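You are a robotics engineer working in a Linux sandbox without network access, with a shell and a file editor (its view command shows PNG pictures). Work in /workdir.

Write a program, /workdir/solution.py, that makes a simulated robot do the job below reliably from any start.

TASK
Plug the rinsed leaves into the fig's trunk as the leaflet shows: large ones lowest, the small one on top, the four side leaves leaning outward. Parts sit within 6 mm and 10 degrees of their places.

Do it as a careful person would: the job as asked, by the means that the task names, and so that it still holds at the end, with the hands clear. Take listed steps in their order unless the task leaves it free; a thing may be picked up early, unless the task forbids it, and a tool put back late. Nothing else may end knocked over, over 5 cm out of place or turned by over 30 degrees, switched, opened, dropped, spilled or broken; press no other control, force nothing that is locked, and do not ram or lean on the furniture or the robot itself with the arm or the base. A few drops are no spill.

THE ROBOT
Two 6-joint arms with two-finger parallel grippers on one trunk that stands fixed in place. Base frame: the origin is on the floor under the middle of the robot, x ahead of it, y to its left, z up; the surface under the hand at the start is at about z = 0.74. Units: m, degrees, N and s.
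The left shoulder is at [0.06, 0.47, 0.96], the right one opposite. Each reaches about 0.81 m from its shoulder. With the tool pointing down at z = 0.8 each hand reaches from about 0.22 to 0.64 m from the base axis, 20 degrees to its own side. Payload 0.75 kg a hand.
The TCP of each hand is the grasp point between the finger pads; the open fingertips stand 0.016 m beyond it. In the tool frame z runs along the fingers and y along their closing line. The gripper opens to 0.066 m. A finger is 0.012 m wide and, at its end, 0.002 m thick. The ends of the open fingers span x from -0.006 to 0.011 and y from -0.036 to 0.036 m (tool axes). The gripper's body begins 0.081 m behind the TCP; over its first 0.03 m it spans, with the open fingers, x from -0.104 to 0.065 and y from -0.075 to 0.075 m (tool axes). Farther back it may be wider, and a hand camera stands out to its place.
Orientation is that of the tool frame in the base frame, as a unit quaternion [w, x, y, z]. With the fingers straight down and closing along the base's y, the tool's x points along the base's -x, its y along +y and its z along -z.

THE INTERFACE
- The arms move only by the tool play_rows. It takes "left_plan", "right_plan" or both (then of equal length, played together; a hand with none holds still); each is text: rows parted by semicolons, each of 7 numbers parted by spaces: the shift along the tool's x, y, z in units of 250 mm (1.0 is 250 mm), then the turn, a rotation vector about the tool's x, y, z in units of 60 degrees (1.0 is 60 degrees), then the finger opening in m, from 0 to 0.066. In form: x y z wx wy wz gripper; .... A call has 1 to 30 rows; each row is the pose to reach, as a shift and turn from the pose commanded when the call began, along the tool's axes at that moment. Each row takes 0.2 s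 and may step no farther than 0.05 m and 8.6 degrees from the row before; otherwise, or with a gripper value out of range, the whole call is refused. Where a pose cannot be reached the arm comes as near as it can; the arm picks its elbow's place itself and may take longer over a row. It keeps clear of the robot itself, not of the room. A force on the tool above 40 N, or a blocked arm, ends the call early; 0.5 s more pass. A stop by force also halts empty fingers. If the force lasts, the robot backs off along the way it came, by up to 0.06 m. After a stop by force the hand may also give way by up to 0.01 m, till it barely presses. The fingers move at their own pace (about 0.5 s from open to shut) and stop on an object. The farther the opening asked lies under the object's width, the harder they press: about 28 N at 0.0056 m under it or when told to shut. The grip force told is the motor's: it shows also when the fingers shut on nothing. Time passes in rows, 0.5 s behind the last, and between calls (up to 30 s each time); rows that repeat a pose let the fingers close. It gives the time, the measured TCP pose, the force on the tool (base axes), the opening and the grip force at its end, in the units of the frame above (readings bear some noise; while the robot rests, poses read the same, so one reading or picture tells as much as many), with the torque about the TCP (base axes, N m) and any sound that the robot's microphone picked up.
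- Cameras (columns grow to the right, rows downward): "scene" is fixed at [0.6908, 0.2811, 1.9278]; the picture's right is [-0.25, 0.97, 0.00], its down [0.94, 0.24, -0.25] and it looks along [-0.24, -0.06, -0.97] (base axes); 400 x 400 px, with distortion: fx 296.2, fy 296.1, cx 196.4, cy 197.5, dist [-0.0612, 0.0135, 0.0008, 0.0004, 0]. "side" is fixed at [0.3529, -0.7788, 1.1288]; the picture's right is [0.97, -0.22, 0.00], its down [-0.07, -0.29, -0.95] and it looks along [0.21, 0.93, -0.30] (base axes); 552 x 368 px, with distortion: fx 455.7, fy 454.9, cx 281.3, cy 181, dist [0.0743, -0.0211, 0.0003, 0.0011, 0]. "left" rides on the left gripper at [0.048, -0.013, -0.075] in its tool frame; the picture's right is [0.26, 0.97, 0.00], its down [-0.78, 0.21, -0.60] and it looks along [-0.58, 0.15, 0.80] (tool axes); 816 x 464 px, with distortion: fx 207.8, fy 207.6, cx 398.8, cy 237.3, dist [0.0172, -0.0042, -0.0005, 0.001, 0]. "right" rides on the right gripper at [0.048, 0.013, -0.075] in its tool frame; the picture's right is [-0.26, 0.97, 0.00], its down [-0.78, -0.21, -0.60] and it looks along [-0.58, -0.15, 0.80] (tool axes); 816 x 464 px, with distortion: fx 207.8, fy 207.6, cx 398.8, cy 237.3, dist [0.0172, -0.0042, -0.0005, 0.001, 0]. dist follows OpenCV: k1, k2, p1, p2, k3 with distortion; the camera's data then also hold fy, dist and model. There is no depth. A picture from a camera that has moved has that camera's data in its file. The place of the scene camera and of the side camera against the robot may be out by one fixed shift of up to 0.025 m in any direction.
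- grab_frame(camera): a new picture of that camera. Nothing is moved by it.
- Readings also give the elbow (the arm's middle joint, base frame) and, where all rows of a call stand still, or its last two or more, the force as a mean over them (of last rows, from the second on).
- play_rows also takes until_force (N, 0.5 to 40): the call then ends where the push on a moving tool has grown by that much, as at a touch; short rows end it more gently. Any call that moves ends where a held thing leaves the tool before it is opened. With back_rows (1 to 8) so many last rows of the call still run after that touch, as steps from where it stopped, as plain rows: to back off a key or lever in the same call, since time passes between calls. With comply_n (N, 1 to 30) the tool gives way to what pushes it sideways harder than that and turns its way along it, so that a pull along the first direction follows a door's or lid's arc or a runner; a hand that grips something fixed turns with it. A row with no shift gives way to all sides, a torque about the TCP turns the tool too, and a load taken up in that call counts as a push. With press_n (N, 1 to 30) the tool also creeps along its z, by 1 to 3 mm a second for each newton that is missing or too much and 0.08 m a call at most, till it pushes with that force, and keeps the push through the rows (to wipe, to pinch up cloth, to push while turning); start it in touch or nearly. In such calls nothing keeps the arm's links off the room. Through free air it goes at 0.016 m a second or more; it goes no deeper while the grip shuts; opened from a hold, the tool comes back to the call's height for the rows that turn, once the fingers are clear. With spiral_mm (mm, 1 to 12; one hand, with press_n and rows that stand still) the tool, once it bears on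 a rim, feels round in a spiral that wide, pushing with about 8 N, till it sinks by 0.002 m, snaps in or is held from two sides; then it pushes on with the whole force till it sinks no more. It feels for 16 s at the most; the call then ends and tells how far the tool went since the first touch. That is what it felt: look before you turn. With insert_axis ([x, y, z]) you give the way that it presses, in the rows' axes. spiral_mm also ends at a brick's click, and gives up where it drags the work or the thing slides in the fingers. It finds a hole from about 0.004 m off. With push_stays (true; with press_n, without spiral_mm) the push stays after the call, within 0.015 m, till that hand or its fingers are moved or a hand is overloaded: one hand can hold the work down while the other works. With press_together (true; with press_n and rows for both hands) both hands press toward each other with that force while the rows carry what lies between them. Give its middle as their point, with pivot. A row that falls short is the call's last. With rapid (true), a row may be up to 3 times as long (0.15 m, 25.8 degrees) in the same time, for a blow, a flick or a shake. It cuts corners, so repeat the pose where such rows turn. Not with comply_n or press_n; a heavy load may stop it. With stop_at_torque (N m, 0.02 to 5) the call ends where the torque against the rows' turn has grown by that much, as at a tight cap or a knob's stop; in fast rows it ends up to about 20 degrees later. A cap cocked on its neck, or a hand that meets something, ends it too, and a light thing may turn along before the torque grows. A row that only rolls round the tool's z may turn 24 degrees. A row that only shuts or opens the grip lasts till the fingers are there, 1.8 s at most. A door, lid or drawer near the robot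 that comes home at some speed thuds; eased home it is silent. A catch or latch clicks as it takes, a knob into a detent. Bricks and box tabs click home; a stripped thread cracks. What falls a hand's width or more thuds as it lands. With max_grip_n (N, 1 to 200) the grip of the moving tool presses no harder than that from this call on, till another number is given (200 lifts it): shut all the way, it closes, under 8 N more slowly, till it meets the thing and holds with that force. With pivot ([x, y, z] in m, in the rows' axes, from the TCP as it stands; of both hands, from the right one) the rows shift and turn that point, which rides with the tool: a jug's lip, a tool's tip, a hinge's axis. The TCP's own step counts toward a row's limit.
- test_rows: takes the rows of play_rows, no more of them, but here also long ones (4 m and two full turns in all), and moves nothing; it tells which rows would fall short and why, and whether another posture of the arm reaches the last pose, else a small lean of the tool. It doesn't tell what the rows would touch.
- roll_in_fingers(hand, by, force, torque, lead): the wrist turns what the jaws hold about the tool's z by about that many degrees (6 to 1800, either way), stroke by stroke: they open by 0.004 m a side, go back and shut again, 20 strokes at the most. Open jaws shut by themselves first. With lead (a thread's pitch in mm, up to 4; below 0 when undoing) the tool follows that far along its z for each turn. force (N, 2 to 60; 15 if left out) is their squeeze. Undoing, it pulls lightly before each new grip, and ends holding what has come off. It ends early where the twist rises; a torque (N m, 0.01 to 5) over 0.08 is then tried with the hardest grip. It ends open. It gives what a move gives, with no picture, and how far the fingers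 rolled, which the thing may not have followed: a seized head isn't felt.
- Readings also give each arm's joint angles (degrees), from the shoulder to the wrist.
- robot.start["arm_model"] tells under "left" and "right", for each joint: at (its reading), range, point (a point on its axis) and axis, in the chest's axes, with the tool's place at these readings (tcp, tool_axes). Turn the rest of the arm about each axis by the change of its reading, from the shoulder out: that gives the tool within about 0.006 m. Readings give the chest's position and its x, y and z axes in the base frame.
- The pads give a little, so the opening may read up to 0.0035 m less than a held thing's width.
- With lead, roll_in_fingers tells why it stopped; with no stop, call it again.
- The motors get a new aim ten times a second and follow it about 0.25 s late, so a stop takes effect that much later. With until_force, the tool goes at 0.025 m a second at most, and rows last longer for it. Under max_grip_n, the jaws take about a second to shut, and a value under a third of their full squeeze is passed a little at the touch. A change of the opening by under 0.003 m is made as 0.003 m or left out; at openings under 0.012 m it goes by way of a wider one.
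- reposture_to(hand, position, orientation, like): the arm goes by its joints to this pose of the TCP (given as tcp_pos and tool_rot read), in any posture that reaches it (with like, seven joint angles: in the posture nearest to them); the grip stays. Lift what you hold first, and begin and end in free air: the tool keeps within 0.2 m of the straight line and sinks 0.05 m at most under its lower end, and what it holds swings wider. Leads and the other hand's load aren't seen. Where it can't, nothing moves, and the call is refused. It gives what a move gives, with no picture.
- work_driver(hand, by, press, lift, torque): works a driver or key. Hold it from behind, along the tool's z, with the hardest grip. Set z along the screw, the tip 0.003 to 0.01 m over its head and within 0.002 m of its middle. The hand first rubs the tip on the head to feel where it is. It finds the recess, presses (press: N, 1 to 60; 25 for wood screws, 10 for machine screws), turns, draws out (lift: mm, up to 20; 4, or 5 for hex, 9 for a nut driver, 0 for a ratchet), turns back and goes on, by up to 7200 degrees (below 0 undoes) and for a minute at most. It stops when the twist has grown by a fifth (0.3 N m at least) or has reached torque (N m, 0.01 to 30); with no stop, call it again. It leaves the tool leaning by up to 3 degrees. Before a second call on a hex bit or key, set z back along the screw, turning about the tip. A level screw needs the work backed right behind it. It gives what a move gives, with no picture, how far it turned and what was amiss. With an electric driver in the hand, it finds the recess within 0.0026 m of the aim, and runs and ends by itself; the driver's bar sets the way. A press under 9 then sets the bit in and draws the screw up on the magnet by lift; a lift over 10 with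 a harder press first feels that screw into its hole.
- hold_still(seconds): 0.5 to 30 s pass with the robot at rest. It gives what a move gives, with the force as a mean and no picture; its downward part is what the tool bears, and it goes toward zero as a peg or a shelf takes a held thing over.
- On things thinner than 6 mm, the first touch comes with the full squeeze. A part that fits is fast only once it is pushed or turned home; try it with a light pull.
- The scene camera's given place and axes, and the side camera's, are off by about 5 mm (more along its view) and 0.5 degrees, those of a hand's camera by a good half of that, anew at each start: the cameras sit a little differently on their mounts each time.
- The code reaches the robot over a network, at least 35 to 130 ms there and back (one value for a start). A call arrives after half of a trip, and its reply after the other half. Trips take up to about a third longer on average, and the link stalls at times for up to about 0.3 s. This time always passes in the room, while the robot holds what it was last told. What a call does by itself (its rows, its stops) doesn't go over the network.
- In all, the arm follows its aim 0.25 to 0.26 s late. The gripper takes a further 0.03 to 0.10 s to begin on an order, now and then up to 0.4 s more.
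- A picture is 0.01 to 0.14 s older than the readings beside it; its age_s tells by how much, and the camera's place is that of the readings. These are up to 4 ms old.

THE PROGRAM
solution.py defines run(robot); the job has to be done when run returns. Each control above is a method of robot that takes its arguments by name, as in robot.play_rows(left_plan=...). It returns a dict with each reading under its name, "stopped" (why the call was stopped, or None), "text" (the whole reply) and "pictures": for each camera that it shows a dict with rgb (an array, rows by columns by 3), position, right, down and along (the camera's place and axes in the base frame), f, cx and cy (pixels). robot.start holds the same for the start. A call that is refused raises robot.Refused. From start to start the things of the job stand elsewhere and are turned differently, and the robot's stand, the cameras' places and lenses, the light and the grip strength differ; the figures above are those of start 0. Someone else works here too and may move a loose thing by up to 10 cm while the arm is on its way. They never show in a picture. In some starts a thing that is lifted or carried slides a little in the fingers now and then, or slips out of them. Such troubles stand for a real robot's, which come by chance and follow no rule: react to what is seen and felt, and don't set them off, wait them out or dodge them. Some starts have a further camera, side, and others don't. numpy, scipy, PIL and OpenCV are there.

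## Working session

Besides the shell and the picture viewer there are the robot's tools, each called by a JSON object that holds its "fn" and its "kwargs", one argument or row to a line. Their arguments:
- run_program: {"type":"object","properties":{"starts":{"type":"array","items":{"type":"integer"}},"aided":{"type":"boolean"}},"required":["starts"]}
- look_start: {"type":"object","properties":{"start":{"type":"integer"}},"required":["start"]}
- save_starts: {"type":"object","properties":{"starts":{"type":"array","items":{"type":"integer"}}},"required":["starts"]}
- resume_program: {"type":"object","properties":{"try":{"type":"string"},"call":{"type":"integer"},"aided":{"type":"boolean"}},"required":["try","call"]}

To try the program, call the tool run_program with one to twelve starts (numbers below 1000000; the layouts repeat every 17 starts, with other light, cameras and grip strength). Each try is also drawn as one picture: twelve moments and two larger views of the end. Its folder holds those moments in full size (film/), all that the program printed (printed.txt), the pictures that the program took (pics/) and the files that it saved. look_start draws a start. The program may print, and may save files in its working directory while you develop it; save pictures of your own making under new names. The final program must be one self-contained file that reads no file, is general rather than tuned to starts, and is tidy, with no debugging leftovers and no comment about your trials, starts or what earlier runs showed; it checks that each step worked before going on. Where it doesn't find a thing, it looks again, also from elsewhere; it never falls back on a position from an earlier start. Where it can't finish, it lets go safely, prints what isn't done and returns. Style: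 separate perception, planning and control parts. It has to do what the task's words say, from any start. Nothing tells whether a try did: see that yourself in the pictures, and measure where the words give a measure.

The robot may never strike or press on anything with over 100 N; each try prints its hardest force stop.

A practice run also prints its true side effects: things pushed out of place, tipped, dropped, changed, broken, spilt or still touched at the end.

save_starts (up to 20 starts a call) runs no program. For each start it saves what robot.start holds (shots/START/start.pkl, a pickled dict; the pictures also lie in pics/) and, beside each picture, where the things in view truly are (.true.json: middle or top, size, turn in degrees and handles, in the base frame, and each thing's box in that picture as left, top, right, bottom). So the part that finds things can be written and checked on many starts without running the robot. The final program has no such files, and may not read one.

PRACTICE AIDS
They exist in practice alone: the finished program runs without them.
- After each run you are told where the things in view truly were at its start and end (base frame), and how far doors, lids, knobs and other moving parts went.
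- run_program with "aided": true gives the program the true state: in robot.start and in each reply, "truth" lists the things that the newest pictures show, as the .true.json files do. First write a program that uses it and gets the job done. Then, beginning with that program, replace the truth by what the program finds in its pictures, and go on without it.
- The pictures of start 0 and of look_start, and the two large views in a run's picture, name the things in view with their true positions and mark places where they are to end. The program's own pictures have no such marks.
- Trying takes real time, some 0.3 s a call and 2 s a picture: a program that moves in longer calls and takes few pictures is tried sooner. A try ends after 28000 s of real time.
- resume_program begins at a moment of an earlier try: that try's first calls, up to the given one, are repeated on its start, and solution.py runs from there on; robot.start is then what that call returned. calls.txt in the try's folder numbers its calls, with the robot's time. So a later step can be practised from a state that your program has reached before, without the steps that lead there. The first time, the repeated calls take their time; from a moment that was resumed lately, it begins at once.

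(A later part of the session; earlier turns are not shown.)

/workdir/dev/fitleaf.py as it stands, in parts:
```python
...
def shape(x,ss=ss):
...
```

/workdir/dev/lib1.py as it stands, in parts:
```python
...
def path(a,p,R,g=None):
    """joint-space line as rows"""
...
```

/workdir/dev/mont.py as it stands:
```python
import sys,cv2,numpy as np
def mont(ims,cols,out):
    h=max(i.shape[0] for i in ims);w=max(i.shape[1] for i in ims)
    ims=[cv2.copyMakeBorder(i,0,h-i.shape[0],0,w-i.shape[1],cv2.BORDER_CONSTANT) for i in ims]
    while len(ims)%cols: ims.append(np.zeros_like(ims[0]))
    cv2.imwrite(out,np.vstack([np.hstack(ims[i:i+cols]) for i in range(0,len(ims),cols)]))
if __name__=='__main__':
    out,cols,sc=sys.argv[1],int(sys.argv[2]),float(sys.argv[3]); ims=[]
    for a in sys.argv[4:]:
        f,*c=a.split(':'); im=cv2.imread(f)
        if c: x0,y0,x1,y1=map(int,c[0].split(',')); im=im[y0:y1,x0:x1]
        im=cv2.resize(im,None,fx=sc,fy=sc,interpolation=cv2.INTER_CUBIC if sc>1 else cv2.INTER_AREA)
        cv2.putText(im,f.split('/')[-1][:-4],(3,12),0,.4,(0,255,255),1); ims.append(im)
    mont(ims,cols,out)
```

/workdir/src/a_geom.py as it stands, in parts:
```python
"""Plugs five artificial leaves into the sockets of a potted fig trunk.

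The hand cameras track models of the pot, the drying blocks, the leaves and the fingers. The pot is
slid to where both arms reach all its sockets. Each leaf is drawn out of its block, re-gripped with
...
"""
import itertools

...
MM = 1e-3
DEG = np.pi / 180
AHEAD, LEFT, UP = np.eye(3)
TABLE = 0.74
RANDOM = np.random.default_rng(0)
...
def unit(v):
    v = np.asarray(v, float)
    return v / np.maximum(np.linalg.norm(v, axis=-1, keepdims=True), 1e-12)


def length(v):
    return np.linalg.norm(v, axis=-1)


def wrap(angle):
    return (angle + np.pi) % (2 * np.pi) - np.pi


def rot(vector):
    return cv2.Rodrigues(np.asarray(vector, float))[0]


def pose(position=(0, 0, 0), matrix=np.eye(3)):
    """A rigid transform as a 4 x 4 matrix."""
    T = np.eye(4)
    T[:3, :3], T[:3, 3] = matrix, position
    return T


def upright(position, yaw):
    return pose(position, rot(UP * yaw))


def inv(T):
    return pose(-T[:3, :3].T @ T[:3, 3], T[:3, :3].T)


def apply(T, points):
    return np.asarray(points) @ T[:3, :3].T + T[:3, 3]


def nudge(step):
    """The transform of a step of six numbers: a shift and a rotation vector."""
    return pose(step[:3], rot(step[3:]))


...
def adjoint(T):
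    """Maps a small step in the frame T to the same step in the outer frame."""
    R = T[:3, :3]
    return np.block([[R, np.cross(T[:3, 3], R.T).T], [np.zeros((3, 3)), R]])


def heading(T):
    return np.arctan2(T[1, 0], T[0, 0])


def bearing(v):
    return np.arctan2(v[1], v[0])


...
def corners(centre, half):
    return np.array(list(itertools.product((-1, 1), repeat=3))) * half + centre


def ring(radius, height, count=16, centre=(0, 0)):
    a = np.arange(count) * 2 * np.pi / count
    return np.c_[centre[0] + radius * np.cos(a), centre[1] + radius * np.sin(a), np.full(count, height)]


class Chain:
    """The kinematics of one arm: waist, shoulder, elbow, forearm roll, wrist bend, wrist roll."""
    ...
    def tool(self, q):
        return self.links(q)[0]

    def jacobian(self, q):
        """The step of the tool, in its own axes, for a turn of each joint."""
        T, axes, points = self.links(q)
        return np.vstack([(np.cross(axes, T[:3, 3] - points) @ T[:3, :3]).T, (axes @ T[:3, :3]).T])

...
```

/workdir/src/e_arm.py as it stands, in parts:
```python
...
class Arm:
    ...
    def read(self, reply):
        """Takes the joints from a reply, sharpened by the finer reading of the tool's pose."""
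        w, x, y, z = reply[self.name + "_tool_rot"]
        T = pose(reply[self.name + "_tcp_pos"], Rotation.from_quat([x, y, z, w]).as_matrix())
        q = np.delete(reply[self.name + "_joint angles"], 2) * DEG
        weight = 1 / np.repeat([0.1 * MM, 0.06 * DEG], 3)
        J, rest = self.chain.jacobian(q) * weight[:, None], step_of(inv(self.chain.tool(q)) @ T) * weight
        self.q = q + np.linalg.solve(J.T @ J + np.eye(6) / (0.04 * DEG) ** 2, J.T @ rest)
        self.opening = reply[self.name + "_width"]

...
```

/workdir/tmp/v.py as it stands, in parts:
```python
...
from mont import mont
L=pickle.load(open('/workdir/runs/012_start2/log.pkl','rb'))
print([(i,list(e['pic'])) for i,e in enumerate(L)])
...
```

View /workdir/tmp/a.png

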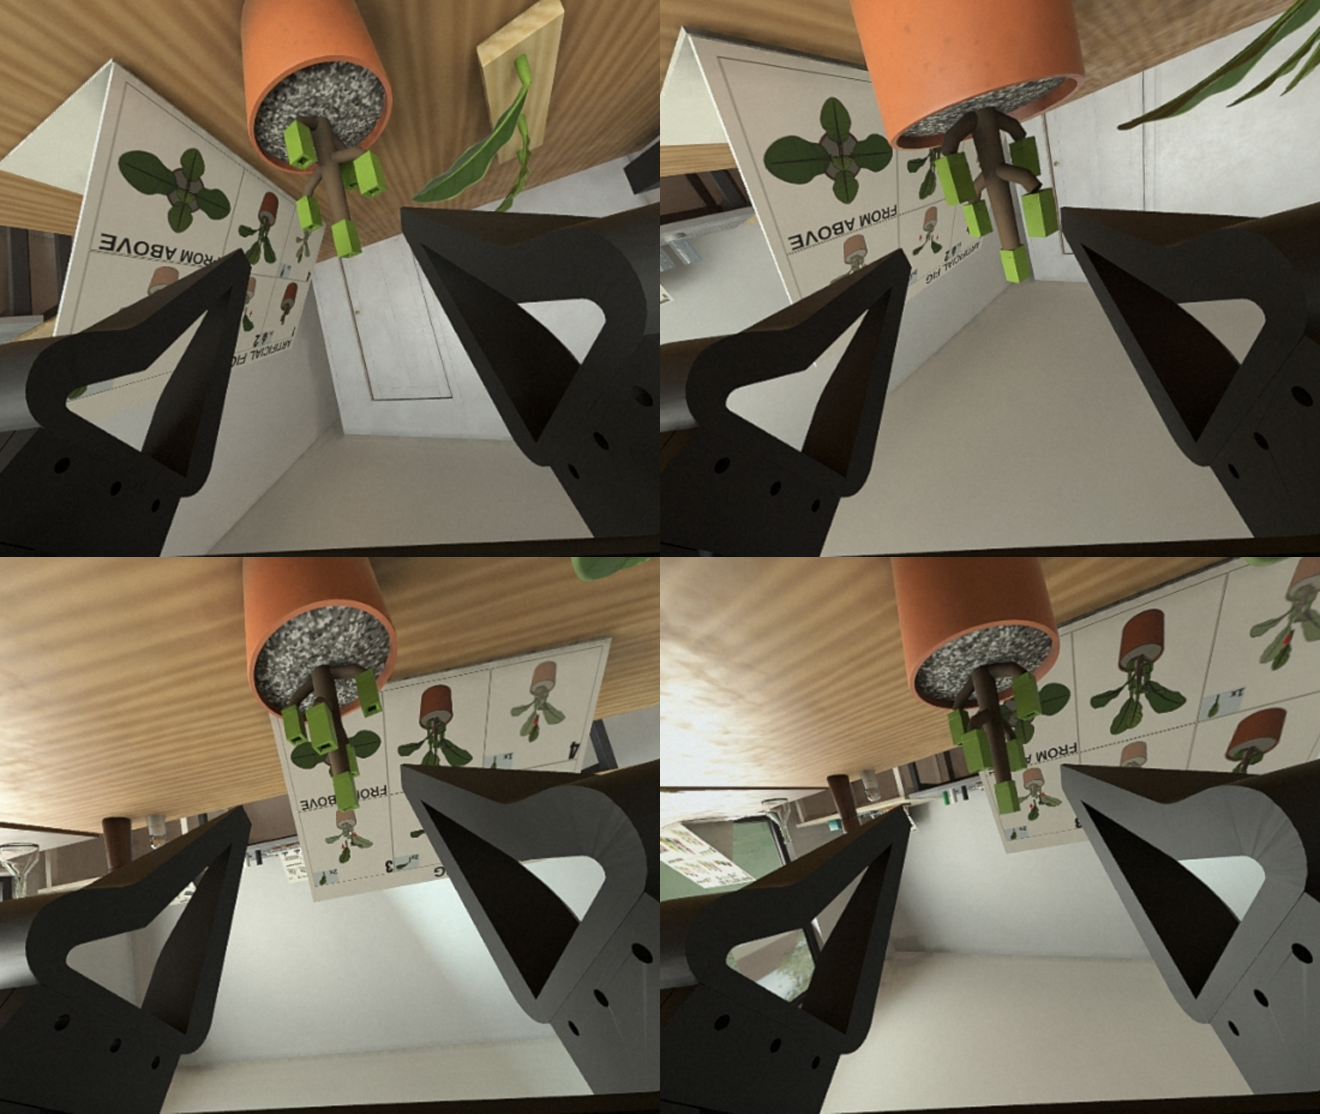

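```bash
cd /workdir; cat > src/b_models.py <<'E'

# ==================================================================== models of the things

UNSEEN, SHOOT, BLADE, BLACK, CLAY, WOOD, BARK = range(7)  # the looks of a part; UNSEEN ones are not tracked


@dataclasses.dataclass
class Shape:
    """A union of convex parts."""

    planes: np.ndarray  # the faces of all parts, part by part
    counts: np.ndarray  # the number of faces of each part
    tones: np.ndarray  # the look of each part
    edges: np.ndarray  # samples along the edges: the point, the stretch it stands for, the normals of both faces
    owners: np.ndarray  # the part of each sample
    cloud: np.ndarray  # points spread over the surface

    @staticmethod
    def convex(points, tone, grain):
        hull = ConvexHull(points)
        edges = []
        for face, neighbours in enumerate(hull.neighbors):
            for corner, other in enumerate(neighbours):
                normals = hull.equations[[face, other], :3]
                if face < other and normals[0] @ normals[1] < 0.9999:
                    a, b = points[np.delete(hull.simplices[face], corner)]
                    count = int(length(b - a) / (grain / 2)) + 1
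                    edges += [[a + (b - a) * (k + 0.5) / count, (b - a) / count, *normals] for k in range(count)]
        edges = np.array(edges)
        shares = RANDOM.dirichlet(np.ones(3), int(8 * hull.area / grain ** 2) + 8)
        cloud = np.vstack([edges[:, 0], *(shares @ points[simplex] for simplex in hull.simplices)])
        cloud = cloud[np.unique(np.round(cloud / grain), axis=0, return_index=True)[1]]
        bounds = np.r_[np.c_[np.eye(3), -points.max(0)], np.c_[-np.eye(3), points.min(0)]]
        planes = np.unique(np.r_[hull.equations, bounds].round(6) + 0.0, axis=0)
        return Shape(planes, np.array([len(planes)]), np.array([tone]), edges, np.zeros(len(edges), int), cloud)

    @staticmethod
    def union(shapes):
        firsts = np.cumsum([0] + [len(s.counts) for s in shapes])
        shapes = [dataclasses.replace(s, owners=s.owners + first) for s, first in zip(shapes, firsts)]
        return Shape(*(np.concatenate([getattr(s, f.name) for s in shapes]) for f in dataclasses.fields(Shape)))

    def moved(self, T):
        edges = (self.edges.reshape(-1, 3) @ T[:3, :3].T).reshape(-1, 4, 3)
        edges[:, 0] += T[:3, 3]
        return dataclasses.replace(self, planes=self.planes @ inv(T), edges=edges, cloud=apply(T, self.cloud))

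    @functools.cached_property
    def firsts(self):
        return np.cumsum(self.counts) - self.counts

    @functools.cached_property
    def bounds(self):
        return self.cloud.min(0), self.cloud.max(0)

    def distance(self, points, most=40 * MM):
        """How near the nearest of the points comes; rather too little than too much."""
        points = points[np.all((points > self.bounds[0] - most) & (points < self.bounds[1] + most), 1)]
        heights = points @ self.planes[:, :3].T + self.planes[:, 3]
        return np.maximum.reduceat(heights, self.firsts, 1).min(initial=most)

    def hits(self, eye, points):
        """For the ray from the eye through each point and for each part: how far out it enters, or infinity."""
        slopes = unit(points - eye) @ self.planes[:, :3].T + 1e-12
        spans = -(self.planes[:, :3] @ eye + self.planes[:, 3]) / slopes
        enter = np.maximum.reduceat(np.where(slopes < 0, spans, -np.inf), self.firsts, 1)
        leave = np.minimum.reduceat(np.where(slopes > 0, spans, np.inf), self.firsts, 1)
        return np.where((enter < leave) & (enter > 0), enter, np.inf)


def box(centre, half, tone=UNSEEN, grain=8):
    """A cuboid, from millimetres."""
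    return Shape.convex(corners(centre, half) * MM, tone, grain * MM)


def solid(points, tone=UNSEEN, grain=3):
    """The hull of several sets of points, from millimetres."""
    return Shape.convex(np.vstack(points) * MM, tone, grain * MM)


PEG, STEM = 18 * MM, 27 * MM  # their lengths below and above a leaf's origin; a leaf leans along its x
BLADES = {"large": (1.5, 135, 37, 54, 40.5),  # start of the midrib, its length, first slant, bend; half width
          "medium": (1.0, 103.5, 25, 45, 32),
          "small": (0.3, 76, 8, 30, 24)}


@functools.cache
def leaf_shape(size):
    start, span, slant, bend, half_width = BLADES[size]
    along = np.array([0, 0.04, 0.1, 0.2, 0.3, 0.4, 0.5, 0.6, 0.7, 0.8, 0.88, 0.95, 1])
    width = np.array([0.05, 0.25, 0.43, 0.64, 0.705, 0.77, 0.93, 1, 0.955, 0.82, 0.635, 0.39, 0.04]) * half_width
    angle = (slant + bend * along) * DEG
    normal = np.c_[-np.cos(angle), 0 * angle, np.sin(angle)]
    midrib = [start, 0, STEM / MM] + (normal - normal[0]) * span / (bend * DEG)
    parts = [box([0, 0, -9], [2.75, 2.75, 9], SHOOT, 3), solid([ring(4.04, 0), ring(4.04, 27)], SHOOT)]
    for side in (LEFT, -LEFT):
        margin = midrib + width[:, None] * (side + 0.2 * normal)
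        for k in range(len(along) - 1):
            quad = np.r_[midrib[k:k + 2], margin[k:k + 2]]
            parts.append(solid([quad + 0.4 * normal[k], quad - 0.4 * normal[k]], BLADE, 6))
    return Shape.union(parts)


SEATS = {"large": [upright([0, side * 28 * MM, 118 * MM], side * 90 * DEG) for side in (1, -1)],
         "medium": [upright([side * 28 * MM, 0, 146 * MM], (1 - side) * 90 * DEG) for side in (1, -1)],
         "small": [upright([0, 0, 178 * MM], turn * DEG) for turn in (0, 180)]}
POT_RADIUS = 52 * MM


@functools.cache
def pot_shape():
    parts = [solid([ring(44, 0, 36), ring(POT_RADIUS / MM, 80, 36)], CLAY, 8), solid([ring(7, 78), ring(7, 155)], BARK)]
    for seat in SEATS["large"] + SEATS["medium"] + SEATS["small"][:1]:
        parts.append(box([0, 0, -11.5], [5.8, 5.8, 11.5], SHOOT, 3).moved(seat))
    for seat in SEATS["large"] + SEATS["medium"]:
        parts.append(solid([ring(4.5, -23, 6), ring(4.5, -30, 6), corners([-24, 0, -40], 4)]).moved(seat))
    return Shape.union(parts)


BLOCK_TOP = 22 * MM
BLOCKS = {"long block": (125, {"large": -105, "small": 0, "medium": 105}),  # half length; the leaves' holes
          "short block": (72.5, {"large": 52.5, "medium": -52.5})}


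def block_shape(half_length):
    return box([0, 0, 11], [28, half_length, 11], WOOD)


@functools.cache
def hand_parts():
    """The finger on the side of +y, with its pad at y = 0, the other finger, and the gripper's body."""
    stations = np.array([(16, 9.2, -0.6, 0, 1.8), (-30, 18.2, -17.9, 4.7, 22.4), (-37, 19.6, -20.4, 5.4, 24.9),
                         (-44, 27, -23, 6.1, 25.7), (-52, 28, -25.7, 6.9, 26.7), (-57, 24, -24, 7.3, 27.3),
                         (-70, 20, -22, 7, 28)])
    sections = np.array([[(x, y, s[0]) for x in s[1:3] for y in s[3:]] for s in stations])
    fingers = [Shape.union([solid(sections[k:k + 2] * [1, side, 1], BLACK if k < 4 else UNSEEN, 4 if k < 1 else 7)
                            for k in range(len(sections) - 1)]) for side in (1, -1)]
    housing = [(x, y, z) for x, z in ((-38, -103), (-38, -131), (-97, -95), (-107, -116), (-68, -135)) for y in (-24, 24)]
    body = [box([0, 0, -84], [20, 75, 14], grain=12), box([46, 0, -84], [20, 27, 15], grain=12),
            box([-5, 0, -110], [34, 21, 24], grain=12), solid([housing], grain=12),
            solid([ring(34, -130, 8), ring(34, -225, 8)], grain=14)]
    return *fingers, Shape.union(body)


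@functools.lru_cache(32)
def hand_shape(opening):
    one, other, body = hand_parts()
    return Shape.union([one.moved(pose(LEFT * opening / 2)), other.moved(pose(-LEFT * opening / 2)), body])

E
cat > src/c_vision.py <<'E'

# ==================================================================== perception: fitting a shape to a picture

class Picture:
    """A camera's picture, with the edges in it sorted by their direction and by the colour on their inner side."""

    TURNS = 12

    def __init__(self, data):
        self.image = data["rgb"].astype(np.float32)
        self.size = np.array(self.image.shape[1::-1])
        self.focal, self.centre = np.array([data["f"], data.get("fy", data["f"])]), np.array([data["cx"], data["cy"]])
        self.distortion = data.get("dist", np.zeros(5))
        u, _, v = np.linalg.svd(np.c_[data["right"], data["down"], data["along"]])
        self.pose = pose(data["position"], u @ v)
        self.maps = {}

    def pixels(self, points):
        depth = np.maximum(points[..., 2], MM)
        x, y = points[..., 0] / depth, points[..., 1] / depth
        r = np.minimum(x * x + y * y, 5.5)
        k1, k2, p1, p2, k3 = self.distortion
        gain = 1 + r * (k1 + r * (k2 + r * k3))
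        return np.stack([x * gain + 2 * p1 * x * y + p2 * (r + 2 * x * x),
                         y * gain + 2 * p2 * x * y + p1 * (r + 2 * y * y)], -1) * self.focal + self.centre

    def colours(self, pixels):
        pixels = pixels.astype(np.float32)
        return cv2.remap(self.image, pixels[..., 0], pixels[..., 1], cv2.INTER_LINEAR, borderMode=cv2.BORDER_REPLICATE)

    @staticmethod
    def greenness(colour):
        red, green, blue = np.moveaxis(colour, -1, 0)
        return (green - red + 0.25 * (green - blue)) / (green + red + 20)

    @staticmethod
    def likeness(tone, inner, outer):
        """How well the colours on both sides of an edge suit the outline of a part with this tone, from 0 to 1."""
        if tone in (SHOOT, BLADE):
            green = Picture.greenness(inner)
            value = np.minimum(green - 0.01, green - Picture.greenness(outer) + 0.03 if tone == BLADE else 1) / 0.06
        elif tone == BLACK:
            value = np.minimum((outer - inner).mean(-1) / 6, (140 - inner.mean(-1)) / 50)
        elif tone == CLAY:
            value = ((inner[..., 0] - inner[..., 1]) / (inner[..., 0] + inner[..., 1] + 10) - 0.14) / 0.08
        else:
            value = (inner[..., 0] - inner[..., 2]) / (inner[..., 0] + inner[..., 2] + 10) / 0.08
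        return np.clip(value, 0, 1)

    @functools.cached_property
    def contours(self):
        """The edge pixels, the directions of their normals, and the colours behind and before them."""
        smooth = cv2.GaussianBlur(self.image, (0, 0), 0.7)
        red, green, blue = np.moveaxis(np.log(smooth + 25), -1, 0)
        layers = np.stack([(red + green + blue) / 3, 1.8 * (red - green), (red + green) / 2 - blue], -1)
        dx, dy = (cv2.Sobel(layers, cv2.CV_32F, *order) for order in ((1, 0), (0, 1)))
        strongest = np.argmax(dx * dx + dy * dy, -1)[..., None]
        dx, dy = (np.take_along_axis(d, strongest, -1)[..., 0] for d in (dx, dy))
        rows, columns = np.nonzero(cv2.Canny(np.int16(1000 * dx), np.int16(1000 * dy), 200, 350, L2gradient=True))
        normals = unit(np.c_[dx[rows, columns], dy[rows, columns]])
        pixels, normals = np.tile(np.c_[columns, rows], (2, 1)), np.r_[normals, -normals]
        inner, outer = (smooth[tuple(np.clip(np.rint(pixels + side * normals), 0, self.size - 1).astype(int).T[::-1])]
                        for side in (-1.8, 1.8))
        return pixels, bearing(normals.T), inner, outer

    def distances(self, tone):
        """For each direction, a map of the distance to the next such edge of a part with this tone."""
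        if tone not in self.maps:
            pixels, angles, inner, outer = self.contours
            suited = self.likeness(tone, inner, outer) > 0.5
            layers = np.ones((self.TURNS, *self.size[::-1]), np.uint8)
            for turn, layer in enumerate(layers):
                chosen = suited & (np.abs(wrap(angles - turn * 2 * np.pi / self.TURNS)) < 27 * DEG)
                layer[pixels[chosen, 1], pixels[chosen, 0]] = 0
                layer[:] = np.minimum(cv2.distanceTransform(layer, cv2.DIST_L2, 3) * 2, 255)
            layers[:, [0, -1]] = layers[:, :, [0, -1]] = 255
            self.maps[tone] = layers
        return self.maps[tone]

    def misses(self, pixels, normals, tones):
        """For sets of outline pixels, the distance from each one to the next edge that suits it."""
        column, row = np.moveaxis(np.clip(np.rint(pixels), 0, self.size - 1).astype(int), -1, 0)
        turn = np.rint(bearing(normals.T) * self.TURNS / (2 * np.pi)).astype(int) % self.TURNS
        result = np.zeros(row.shape)
        for tone in set(tones):
            chosen = tones == tone
            result[..., chosen] = self.distances(tone)[turn[chosen], row[..., chosen], column[..., chosen]] / 2
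        return result

    def snap(self, pixels, normals, tones, reach):
        """Seeks an edge along each normal. Returns how far out it lies, and how sure it is from 0 to 1."""
        steps = np.arange(-reach - 2.5, reach + 2.6, 0.5)
        line, tangents = pixels[:, None] + normals[:, None] * steps[:, None], normals[:, None, ::-1] * [1, -1]
        profile = sum(self.colours(line + tangents * side) for side in (-1.2, 0, 1.2)) / 3
        change, inner, outer, steps = profile[:, 5:-3] - profile[:, 3:-5], profile[:, :-8], profile[:, 8:], steps[4:-4]
        height = np.sqrt(change.mean(-1) ** 2 + 4 * change.var(-1))
        strength = height / ((inner + outer).mean(-1) / 2 + 25)
        for tone in set(tones):
            strength[tones == tone] *= self.likeness(tone, inner[tones == tone], outer[tones == tone])
        before, peak, after = height[:, :-2], height[:, 1:-1], height[:, 2:]
        strength = strength[:, 1:-1] * (peak >= before) * (peak > after)
        offsets = steps[1:-1] + 0.25 * (before - after) / np.minimum(before - 2 * peak + after, -1e-6)
        best = np.arange(len(pixels)), np.argmax(strength / (strength + 0.12) / (1 + (steps[1:-1] / reach) ** 2), 1)
        return np.clip(offsets[best], -reach, reach), strength[best] ** 2 / (strength[best] ** 2 + 0.04 ** 2)


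class Outline:
    """The samples of a shape's outline that a camera should see, when the shape is at T in the camera's frame."""

    # For each tone: how far the model may be off, and how much a sample counts in the search.
    SLACK = np.array([0, 0.2, 1.5, 0.35, 0.8, 0.5, 0.7]) * MM
    WEIGHT = np.array([0, 1.5, 1, 1, 0.7, 0.5, 0.3])

    def __init__(self, picture, T, shape, others=None, most=300):
        eye = inv(T)[:3, 3]
        points, stretch, one, two = np.moveaxis(shape.edges, 1, 0)
        tones, rays = shape.tones[shape.owners], unit(points - eye)
        facing = np.array([np.sum(rays * one, 1), np.sum(rays * two, 1)])
        crease = (facing.max(0) < -0.15) & (np.sum(one * two, 1) < 0.3) & np.isin(tones, (SHOOT, WOOD))
        seen = apply(T, points)
        pixels = picture.pixels(seen)
        inside = np.all((pixels > 3) & (pixels < picture.size - 4), 1) & (seen[:, 2] > 15 * MM)
        kept = np.flatnonzero(((facing.prod(0) < 0) | crease) & inside & (tones != UNSEEN))
        spans = length(picture.pixels(apply(T, points[kept] + stretch[kept])) - pixels[kept])
        kept = kept[np.diff(np.floor(np.cumsum(np.r_[0, spans]) / 2.5)) > 0]

        outward = unit(np.cross(rays[kept], stretch[kept]))
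        outward *= np.sign(np.sum(outward * (one + two)[kept], 1))[:, None]
        ranges = length(points[kept] - eye)
        beside = points[kept] + outward * (ranges * 1.5 / picture.focal[0])[:, None]
        free = np.ones(len(kept), bool)
        for screen in (shape, others) if others else (shape,):
            hits = screen.hits(eye, beside[free])
            hiding = (hits < ranges[free, None] + MM) | (np.isfinite(hits) & (screen.tones == tones[kept][free, None]))
            if screen is shape:
                hiding[np.arange(len(hiding)), shape.owners[kept]] = False
            free[free] = ~hiding.any(1)
        self.count = free.sum()
        chosen = np.flatnonzero(free)[np.linspace(0, self.count - 1, min(most, self.count)).astype(int)]
        self.picture, self.points, self.tones = picture, points[kept[chosen]], tones[kept[chosen]]
        self.tangents, self.outward = unit(stretch[kept[chosen]]), outward[chosen]
        self.slack = np.hypot(0.35, self.SLACK[self.tones] * picture.focal[0] / ranges[chosen])
        self.weights = self.WEIGHT[self.tones] / max(self.WEIGHT[self.tones].sum(), 1)

    def project(self, T):
        """The samples' pixels, their outward normals, and how the pixels move with a step of the shape."""
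        pixels = self.picture.pixels(apply(T, self.points))
        slopes = np.stack([self.picture.pixels(apply(T, self.points + 1e-5 * e)) - pixels for e in np.eye(3)], -1) / 1e-5
        normals = unit(np.einsum("nij,nj->ni", slopes, self.tangents))[:, ::-1] * [1, -1]
        normals *= np.sign(np.einsum("ni,nij,nj->n", normals, slopes, self.outward))[:, None]
        return pixels, normals, np.concatenate([slopes, np.cross(self.points[:, None], slopes)], -1)

    def search(self, T, covariance, tries=1500):
        """The likeliest step from T, found by a population of guesses that is narrowed down; and its score."""
        _, normals, slopes = self.project(T)
        root = np.linalg.cholesky(covariance)
        _, spread, axes = np.linalg.svd(slopes.reshape(-1, 6) @ root / np.sqrt(len(slopes)), full_matrices=False)
        guesses = np.r_[np.zeros((1, 6)), RANDOM.normal(size=(tries, 6))]
        for scale in np.geomspace(np.clip(spread[0] / 2, 3, 12), 2, 5):
            steps = guesses @ axes @ root.T
            turns = T[:3, :3] @ Rotation.from_rotvec(steps[:, 3:]).as_matrix()
            seen = self.points @ turns.transpose(0, 2, 1) + apply(T, steps[:, :3])[:, None]
            misses = self.picture.misses(self.picture.pixels(seen), normals, self.tones)
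            scores = 1 / (1 + (misses / scale) ** 2) @ self.weights - np.sum(guesses ** 2, 1) / 200
            elite = guesses[np.argsort(-scores)[:24]]
            sizes = np.minimum(0.6 * scale / spread, 0.7) * RANDOM.uniform(0.2, 1, (480, 1))
            guesses = np.r_[elite, np.repeat(elite, 20, 0) + RANDOM.normal(size=(480, 6)) * sizes]
        return steps[np.argmax(scores)], scores.max()

    def refine(self, T, covariance, step):
        """Draws the outline onto the edges. Returns the step from T, its covariance and the share that fits."""
        prior = np.linalg.inv(covariance)
        for reach in (4, 3, 3, 2, 2, 2):
            pixels, normals, slopes = self.project(T @ nudge(step))
            offsets, sure = self.picture.snap(pixels, normals, self.tones, reach)
            slopes, slack = np.einsum("ni,nij->nj", normals, slopes), np.maximum(self.slack, (reach - 1.5) / 2)
            weights = sure / (slack ** 2 * (1 + (offsets / (1.5 * slack)) ** 2) ** 2) / 4
            information = prior + slopes.T @ (slopes * weights[:, None])
            step = step + np.linalg.solve(information, slopes.T @ (weights * offsets) - prior @ step)
        return step, np.linalg.inv(information), self.weights @ ((sure > 0.4) & (np.abs(offsets) < 0.6 + self.slack))

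E
sed -i 's/^import itertools/import dataclasses\nimport functools\nimport itertools/' src/a_geom.py; python3 -V
cat > dev/off.py <<'E'
import sys,pickle,json,time,glob,types
sys.path.insert(0,'/workdir/dev')
for f in sorted(glob.glob('/workdir/src/[a-z]_*.py')): exec(compile(open(f).read(),f,'exec'))
np.set_printoptions(precision=2,suppress=True,linewidth=200)
from mont import mont
def draw(pic,sets,crop=None,s=2,gamma=1):
    im=cv2.resize((255*(pic.image[...,::-1]/255)**gamma).astype('uint8'),None,fx=s,fy=s,interpolation=cv2.INTER_CUBIC)
    for U,col in sets:
        for u in U:
            if abs(u).max()<3000: cv2.circle(im,tuple((((u+.5)*s-.5)*16).astype(int)),12,col,-1,cv2.LINE_AA,4)
    if crop is not None: x0,y0,x1,y1=[max(0,int(v)) for v in crop]; im=im[int(y0*s):int(y1*s),int(x0*s):int(x1*s)]
    return im
def start(n): return pickle.load(open(f'/workdir/shots/{n}/start.pkl','rb'))
def truth(n): 
    d={}
    for f in glob.glob(f'/workdir/shots/{n}/pics/*.true.json'):
        for t in json.load(open(f))['things']: d[(t['name'],tuple(t['centre']))]=t
    return list(d.values())
E
cat > tmp/t1.py <<'E'
exec(open('/workdir/dev/off.py').read())
t=time.time()
for n,s in [('L',leaf_shape('large')),('S',leaf_shape('small')),('pot',pot_shape()),('blk',block_shape(125)),('hand',hand_shape(.02))]: print(n,len(s.planes),len(s.counts),len(s.edges),len(s.cloud),round(time.time()-t,2))
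L=pickle.load(open('/workdir/runs/012_start2/log.pkl','rb'))
P=upright([.595,-.037,.74],13*DEG); ims=[]
for i in range(6,13):
    pic=Picture(L[i]['pic']['right']); T=inv(pic.pose)@P; t=time.time()
    A=adjoint(inv(T)); S=A@np.diag(np.repeat([.008,2*DEG],3)**2)@A.T+np.diag([1e-6]*5+[(5*DEG)**2])
    o=Outline(pic,T,pot_shape(),most=120); u0=o.project(T)[0]; x,sc=o.search(T,S); t1=time.time()
    o=Outline(pic,T@nudge(x),pot_shape()); y,C,sup=o.refine(T,S,x); print(i,o.count,round(sc,2),round(sup,2),x*np.repeat([1e3,57.3],3),y*np.repeat([1e3,57.3],3),np.sqrt(np.diag(C))*np.repeat([1e3,57.3],3),round(t1-t,2),round(time.time()-t1,2))
    u=o.project(T@nudge(y))[0]; c=u.mean(0); ims.append(draw(pic,[(u,(255,0,255))],(c[0]-110,0,c[0]+110,250),2))
mont(ims[:6],3,'/workdir/tmp/a.png')
E
python3 tmp/t1.py
```

```text
Python 3.13.15
L 292 26 1872 723 1.57
S 292 26 1376 404 1.57
pot 166 11 3420 2579 1.57
blk 6 1 336 878 1.57
hand 162 17 1899 1887 1.57
6 376 0.91 0.95 [ 3.69  0.06  0.02 -0.14 -0.36 -2.01] [ 4.73  1.84  0.23  0.46 -0.9  -1.25] [0.39 0.49 0.22 0.23 0.17 0.26] 0.18 0.01
7 369 0.93 0.97 [ 3.21  0.65 -3.35 -0.53 -0.08 -2.43] [ 1.53  0.29 -3.05 -0.04  0.2  -1.5 ] [0.4  0.58 0.09 0.22 0.15 0.21] 0.18 0.01
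8 381 0.92 0.98 [ 0.25 -0.47 -4.53  0.23  0.43 -2.11] [-0.57 -1.64 -4.64  0.01  0.44 -1.28] [0.56 0.46 0.11 0.2  0.24 0.19] 0.18 0.01
9 308 0.88 0.9 [ 1.7  -4.08  2.6   0.1  -0.23 -0.67] [ 2.69 -4.32  3.03 -0.02 -1.19 -0.96] [0.52 0.25 0.11 0.11 0.26 0.26] 0.17 0.01
10 360 0.88 0.87 [-1.64 -8.19 -2.87 -1.02 -0.21 -1.5 ] [-3.71 -6.72 -2.67 -0.39  0.28 -1.37] [0.53 0.29 0.28 0.13 0.25 0.2 ] 0.17 0.01
11 347 0.84 0.89 [-5.37 -3.22 -4.39 -0.33  0.44 -0.31] [-6.7  -3.31 -2.8  -0.18  0.35 -0.92] [0.37 0.24 0.42 0.12 0.19 0.29] 0.17 0.01
12 333 0.9 0.94 [-3.01 -8.77 -0.47 -0.59  0.17 -1.15] [-2.27 -8.26 -0.44 -0.46 -0.31 -1.53] [0.59 0.36 0.17 0.16 0.26 0.24] 0.17 0.01
```

View /workdir/tmp/a.png

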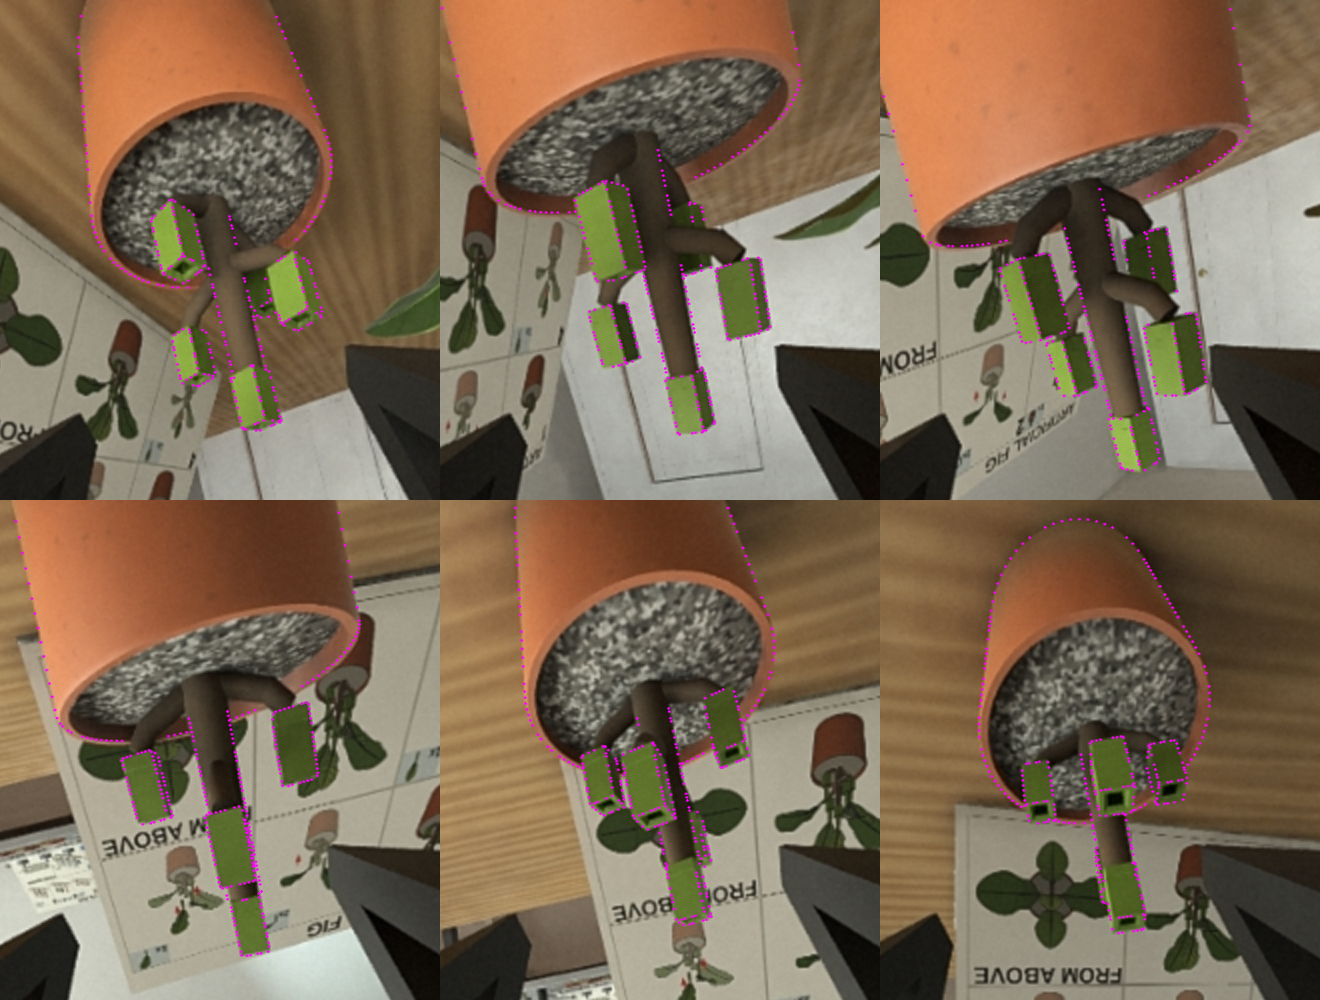

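```bash
cd /workdir; sed -i 's/solid(\[ring(7, 78), ring(7, 155)\], BARK)/solid([ring(7.5, 78), ring(5.6, 155)], BARK)/; s/\[ring(4.5, -23, 6), ring(4.5, -30, 6), corners(\[-24, 0, -40\], 4)\]/[corners([0, 0, -25], [4, 4, 2]), corners([-6, 0, -30], 4), corners([-22, 0, -37], 4)]/' src/b_models.py
cat > tmp/t1.py <<'E'
exec(open('/workdir/dev/off.py').read())
L=pickle.load(open('/workdir/runs/012_start2/log.pkl','rb'))
P=upright([.595,-.037,.74],13*DEG); R=[]
for i in range(6,13):
    pic=Picture(L[i]['pic']['right']); T=inv(pic.pose)@P
    A=adjoint(inv(T)); S=A@np.diag(np.repeat([.008,2*DEG],3)**2)@A.T+np.diag([1e-6]*5+[(5*DEG)**2])
    o=Outline(pic,T,pot_shape(),most=120); x,sc=o.search(T,S)
    o=Outline(pic,T@nudge(x),pot_shape(),most=1000); y,C,sup=o.refine(T,S,x); T=T@nudge(y)
    u,n,J=o.project(T); off,w=pic.snap(u,n,o.tones,3); mm=off/np.einsum('ni,nij,nj->n',n,J[:,:,:3],o.outward)*1e3
    R.append(np.c_[o.points*1e3,o.tangents,o.outward,o.tones,mm,w][w>.5]); print(round(sup,2),end=' ')
R=np.vstack(R); p,t,ou,tone,mm=R[:,:3],R[:,3:6],R[:,6:9],R[:,9],R[:,10]
def rep(n,m): print(n,m.sum(),'%.2f +- %.2f'%(np.median(mm[m]),np.std(mm[m])) if m.any() else '')
v=abs(t[:,2])>.7
for z in range(0,80,20): rep(f'wall{z}',(tone==CLAY)&v&(p[:,2]>z)&(p[:,2]<z+20))
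rep('rim up',(tone==CLAY)&~v&(p[:,2]>70)&(ou[:,2]>.6)); rep('rim side',(tone==CLAY)&~v&(p[:,2]>70)&(ou[:,2]<.6)); rep('foot',(tone==CLAY)&~v&(p[:,2]<7))
for z in range(80,160,20): rep(f'trunk{z}',(tone==BARK)&v&(p[:,2]>z)&(p[:,2]<z+20))
rep('sock side',(tone==SHOOT)&v)
for z in (95,118,123,146,155,178): rep(f'sock{z}',(tone==SHOOT)&~v&(abs(p[:,2]-z)<.5))
m=(tone==SHOOT)&v&(length(p[:,:2])>15); ax=np.where(abs(p[:,:1])>abs(p[:,1:2]),[[1,0]],[[0,1]])*np.sign(p[:,:2]); r=np.sum(ax*ou[:,:2],1)
print('radial shift, size',np.linalg.lstsq(np.c_[r,r*0+1][m],mm[m],rcond=None)[0])
E
python3 tmp/t1.py
```

```text
0.97 0.98 0.97 0.9 0.87 0.89 0.95 wall0 20 -0.09 +- 0.17
wall20 37 -0.01 +- 0.12
wall40 59 0.00 +- 0.16
wall60 64 0.04 +- 0.29
rim up 175 0.49 +- 0.95
rim side 104 0.14 +- 1.04
foot 14 -0.31 +- 0.15
trunk80 87 0.34 +- 0.55
trunk100 80 0.40 +- 0.35
trunk120 107 0.34 +- 0.38
trunk140 93 0.36 +- 0.38
sock side 961 0.15 +- 0.34
sock95 110 -0.00 +- 0.26
sock118 163 -0.02 +- 0.54
sock123 74 -0.03 +- 0.36
sock146 138 -0.01 +- 0.47
sock155 28 0.05 +- 0.50
sock178 78 -0.16 +- 0.47
radial shift, size [-0.01  0.19]
```

```bash
cd /workdir; sed -i 's/ring(7.5, 78), ring(5.6, 155)/ring(7.9, 78), ring(6, 155)/; s/\[5.8, 5.8, 11.5\]/[5.95, 5.95, 11.5]/' src/b_models.py
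python3 - <<'E'
s=open('src/c_vision.py').read()
old=s[s.index("        free = np.ones(len(kept), bool)"):s.index("        self.count = free.sum()")]
new='''        hits = shape.hits(eye, beside)
        hits[np.arange(len(kept)), shape.owners[kept]] = np.inf
        behind = shape.tones
        if others:
            hits, behind = np.c_[hits, others.hits(np.zeros(3), apply(T, beside))], np.r_[behind, others.tones]
        free = ~np.any((hits < ranges[:, None] + MM) | (np.isfinite(hits) & (behind == tones[kept, None])), 1)
'''
s=s.replace(old,new).replace('''"""The samples of a shape's outline that a camera should see, when the shape is at T in the camera's frame."""''','''"""The samples of a shape's outline that a camera should see; T and the other shapes are in the camera's frame."""''')
open('src/c_vision.py','w').write(s)
E
cat > src/d_world.py <<'E'

# ==================================================================== perception: where everything is

def spread(shift, turn):
    """Six standard deviations, from millimetres and degrees."""
    return np.r_[np.broadcast_to(shift, 3) * MM, np.broadcast_to(turn, 3) * DEG]


class Body:
    """A thing or a frame, with its estimated pose on its parent; without a parent it is in the base frame."""

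    def __init__(self, name, shape=None):
        self.name, self.shape = name, shape
        self.parent, self.local, self.slot = None, np.eye(4), None

    @property
    def pose(self):
        return self.parent.pose @ self.local if self.parent else self.local

    def lineage(self):
        return [self] + (self.parent.lineage() if self.parent else [])

    def basis(self):
        return np.eye(6)

    def shift(self, step):
        self.local = self.local @ nudge(step)


class Linkage(Body):
    """The end of an arm; what is unknown about it are the errors of its joints' readings."""

    def __init__(self, name):
        super().__init__(name + " arm")
        self.chain, self.readings, self.errors = Chain(name), None, np.zeros(6)

    def basis(self):
        return self.chain.jacobian(self.readings + self.errors)

    def shift(self, step):
        self.errors = self.errors + step
        self.local = self.chain.tool(self.readings + self.errors)


class World:
    """The poses of all things, hands and cameras, kept in one Kalman filter and corrected by pictures."""

    FLOOR = np.diag(spread(0.12, 0.1) ** 2)
    JOINT_ERROR = np.array([0.6, 0.8, 0.8, 1.5, 1.5, 2.5]) * DEG

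    def __init__(self):
        self.bodies, self.covariance = [], np.zeros((0, 0))
        self.cameras = {name: self.add(Body(name + " camera")) for name in ("scene", *HANDS)}
        self.hands = {name: self.add(Body(name + " hand")) for name in HANDS}
        for name, hand in self.hands.items():
            linkage = self.add(Linkage(name))
            self.loosen(linkage, self.JOINT_ERROR)
            self.place(hand, linkage, np.eye(4), spread(2, 1.5))
        self.pot = self.add(Body("pot", pot_shape()))
        self.blocks, self.leaves = [], []
        for name, (half_length, holes) in BLOCKS.items():
            self.blocks.append(self.add(Body(name, block_shape(half_length))))
            for size, hole in holes.items():
                leaf = self.add(Body(f"{size} leaf of the {name}", leaf_shape(size)))
                leaf.size, leaf.parent = size, self.blocks[-1]
                leaf.local = pose([0, hole * MM, BLOCK_TOP], rot(LEFT * 2 * DEG))
                self.leaves.append(leaf)
        self.lost = {self.pot, *self.blocks}

    def add(self, body):
        body.slot = slice(len(self.covariance), len(self.covariance) + 6)
        self.bodies.append(body)
        self.covariance = np.pad(self.covariance, (0, 6))
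        return body

    def loosen(self, body, deviations):
        self.covariance[body.slot, body.slot] += np.diag(deviations ** 2)

    def place(self, body, parent, local, deviations):
        """Gives a body a fresh estimate on a parent."""
        body.parent, body.local = parent, local
        self.covariance[body.slot] = self.covariance[:, body.slot] = 0
        self.loosen(body, deviations)

    def note_arm(self, name, readings, opening):
        """Follows an arm's readings; its errors drift as its posture changes."""
        hand = self.hands[name]
        linkage = hand.parent
        if linkage.readings is not None:
            way = np.sqrt(min(length(readings - linkage.readings) / (90 * DEG), 1))
            self.loosen(linkage, self.JOINT_ERROR * 0.4 * way)
            self.loosen(hand, spread(1, 0.5) * way)
        linkage.readings, hand.shape = readings, hand_shape(round(opening, 4))
        linkage.shift(0)

    def riders(self, body):
        return [leaf for leaf in self.leaves if leaf.parent is body]

    def rigid_shape(self, body):
        """A body's shape; a block's includes the leaves that stand in it."""
        riders = self.riders(body) if body in self.blocks else []
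        return Shape.union([body.shape] + [leaf.shape.moved(leaf.local) for leaf in riders])

    def things(self, without=()):
        return [b for b in self.bodies if b.shape and b not in without and not self.lost.intersection(b.lineage())]

    def screens(self, view, body):
        """All that may hide the body, in the frame of a camera at the pose view."""
        others = self.things([body] + (self.riders(body) if body in self.blocks else []))
        return Shape.union([other.shape.moved(inv(view) @ other.pose) for other in others])

    def relation(self, body, frame):
        """How the body's pose in a frame depends on the filter's state, and its covariance."""
        slopes = np.zeros((6, len(self.covariance)))
        for sign, links in ((1, body.lineage()), (-1, frame.lineage())):
            for link in links:
                slopes[:, link.slot] += sign * adjoint(inv(body.pose) @ link.pose) @ link.basis()
        return slopes, slopes @ self.covariance @ slopes.T + self.FLOOR

    def fit(self, name, picture, body):
        """Corrects the estimates by the body's outline. Returns whether it was there; None if it is hidden."""
        camera, shape = self.cameras[name], self.rigid_shape(body)
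        T, screens = inv(camera.pose) @ body.pose, self.screens(camera.pose, body)
        slopes, prior = self.relation(body, camera)
        outline = Outline(picture, T, shape, screens, most=150)
        if outline.count < 15:
            return None
        step, _ = outline.search(T, prior)
        outline = Outline(picture, T @ nudge(step), shape, screens)
        if outline.count < 15:
            return None
        step, posterior, support = outline.refine(T, prior, step)
        if support < 0.5 or step @ np.linalg.solve(prior, step) > 40:
            return False
        gain = self.covariance @ slopes.T @ np.linalg.inv(prior)
        self.covariance = self.covariance - gain @ (prior - posterior) @ gain.T
        self.covariance = (self.covariance + self.covariance.T) / 2
        for other in self.bodies:
            other.shift(gain[other.slot] @ step)
        return True

    def seek(self, name, picture, body, centre, reach):
        """Searches the table about a centre for a body that may be turned any way. Returns whether it was found."""
        camera, shape = self.cameras[name], self.rigid_shape(body)
        guesses = []
        for yaw in np.arange(0, 180 if body is self.pot else 360, 15) * DEG:
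            self.place(body, None, upright([*centre[:2], TABLE], yaw), spread([reach / MM, reach / MM, 0.5], [0.3, 0.3, 6]))
            T = inv(camera.pose) @ body.pose
            outline = Outline(picture, T, shape, most=80)
            if outline.count >= 15:
                step, score = outline.search(T, self.relation(body, camera)[1], int(1000 + 4e4 * reach))
                guesses.append((score, body.pose @ nudge(step)))
        for _, T in sorted(guesses, key=lambda guess: -guess[0])[:3]:
            self.place(body, None, upright([*T[:2, 3], TABLE], heading(T)), spread([25, 25, 0.5], [0.3, 0.3, 10]))
            if self.fit(name, picture, body):
                self.lost.discard(body)
                return True
        self.lost.add(body)
        return False

E
sed -i 's/^TABLE = 0.74/TABLE = 0.74\nHANDS = ("left", "right")/' src/a_geom.py
cat > tmp/t2.py <<'E'
exec(open('/workdir/dev/off.py').read())
R0=Outline.refine
def rf(s,*a):
    r=R0(s,*a); LAST.append((s.count,round(r[2],2),s.project(a[0]@nudge(r[0]))[0])); return r
Outline.refine=rf
ims=[]
for n in range(17):
    st=start(n); W=World(); LAST=[]; t=time.time()
    for h in HANDS: W.note_arm(h,np.delete(st[h+'_joint angles'],2)*DEG,st[h+'_width'])
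    pic=Picture(st['pictures']['scene']); W.place(W.cameras['scene'],None,pic.pose,spread(15,.6))
    tr=truth(n); out=[]; U=[]
    for b in [W.pot]+W.blocks:
        ok=W.seek('scene',pic,b,[.5,0],.22); U.append((LAST[-1][2],(255,0,255) if ok else (255,255,0)))
        c=[x for x in tr if x['name']==('potted fig trunk' if b is W.pot else 'drying block') and (b is W.pot or (x['size'][0]>.2)==('long' in b.name))]
        e=(b.pose[:2,3]-c[0]['centre'][:2])*1e3 if c else None; dy=round((heading(b.pose)/DEG-c[0]['yaw'])%180-90) if c else None
        out.append(f'{ok} {LAST[-1][:2]} {e} {dy}'.replace('np.float64','').replace('np.int64',''))
    print(n,' | '.join(out),round(time.time()-t,1)); c=np.vstack([u for u,_ in U]).mean(0)
    ims.append(draw(pic,U,(c[0]-110,c[1]-55,c[0]+110,c[1]+55),2))
mont(ims,3,'/workdir/tmp/a.png')
E
python3 tmp/t2.py
```

```text
0 True ((75), (0.67)) [ 3.86 -3.98] 0 | True ((179), (0.83)) None None | True ((135), (0.83)) [ 7.55 -1.15] 0 4.4
1 True ((138), (0.67)) [ 2.48 -6.67] 0 | True ((267), (0.85)) [ 1.23 -2.72] 0 | True ((175), (0.87)) [-0.1 -2.7] 0 4.8
2 True ((109), (0.64)) [-1.58 -7.04] -1 | True ((203), (0.92)) [-3.37 -3.35] 1 | True ((130), (0.87)) [ 0.08 -2.7 ] 0 4.5
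3 True ((122), (0.77)) [-9.73 -2.27] 0 | True ((235), (0.85)) [-8.24 -1.  ] 0 | True ((168), (0.9)) [-7.13 -0.02] 0 4.3
4 True ((132), (0.69)) [18.12  7.74] 0 | True ((236), (0.9)) [15.73 11.73] 0 | True ((193), (0.88)) [16.1   8.16] 0 4.2
5 True ((121), (0.72)) [ 9.42 -9.86] 0 | True ((265), (0.89)) [ 7.91 -6.08] 0 | True ((141), (0.92)) [ 6.29 -8.98] 0 4.7
6 True ((143), (0.67)) [14.35  1.27] 1 | True ((321), (0.96)) [10.72  3.56] 0 | True ((138), (0.81)) [13.81  0.53] 1 4.2
7 True ((115), (0.69)) [-2.81  7.07] 2 | True ((235), (0.93)) None None | True ((191), (0.8)) [-3.26  6.29] 1 4.0
8 True ((112), (0.64)) [-12.48  -8.67] 1 | True ((152), (0.89)) [-13.59  -5.71] 1 | True ((192), (0.85)) [-13.11  -8.66] 0 4.2
9 True ((82), (0.7)) [ 1.53 10.23] -2 | True ((199), (0.88)) None None | True ((120), (0.86)) None None 3.7
10 True ((111), (0.59)) [ 2.23 12.37] -1 | True ((231), (0.91)) [ 3.75 14.28] 0 | True ((172), (0.85)) [ 0.08 14.6 ] 0 4.4
11 True ((124), (0.73)) [23.04 18.75] 0 | True ((213), (0.76)) [18.89 14.78] 0 | True ((166), (0.98)) [18.86 13.63] 0 4.2
12 True ((118), (0.71)) [3.8  5.95] -1 | True ((259), (0.9)) None None | True ((203), (0.83)) [ 2.16 11.02] -1 4.1
13 True ((105), (0.76)) [14.07 -2.  ] 0 | True ((255), (0.87)) None None | True ((172), (0.81)) None None 4.3
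14 True ((115), (0.81)) [-3.75 -1.64] 0 | True ((271), (0.9)) None None | True ((197), (0.87)) [-8.41 -0.9 ] 0 4.6
15 True ((123), (0.68)) [-7.47 -4.4 ] -1 | True ((221), (0.92)) [-8.59  0.01] -1 | True ((196), (0.84)) [-9.49 -5.29] 0 5.1
16 True ((103), (0.76)) [11.02 -1.92] 0 | True ((274), (0.7)) [12.42  1.57] 0 | True ((166), (0.92)) None None 5.2/workdir/src/c_vision.py:75: RuntimeWarning: overflow encountered in multiply
  layer[:] = np.minimum(cv2.distanceTransform(layer, cv2.DIST_L2, 3) * 2, 255)
```

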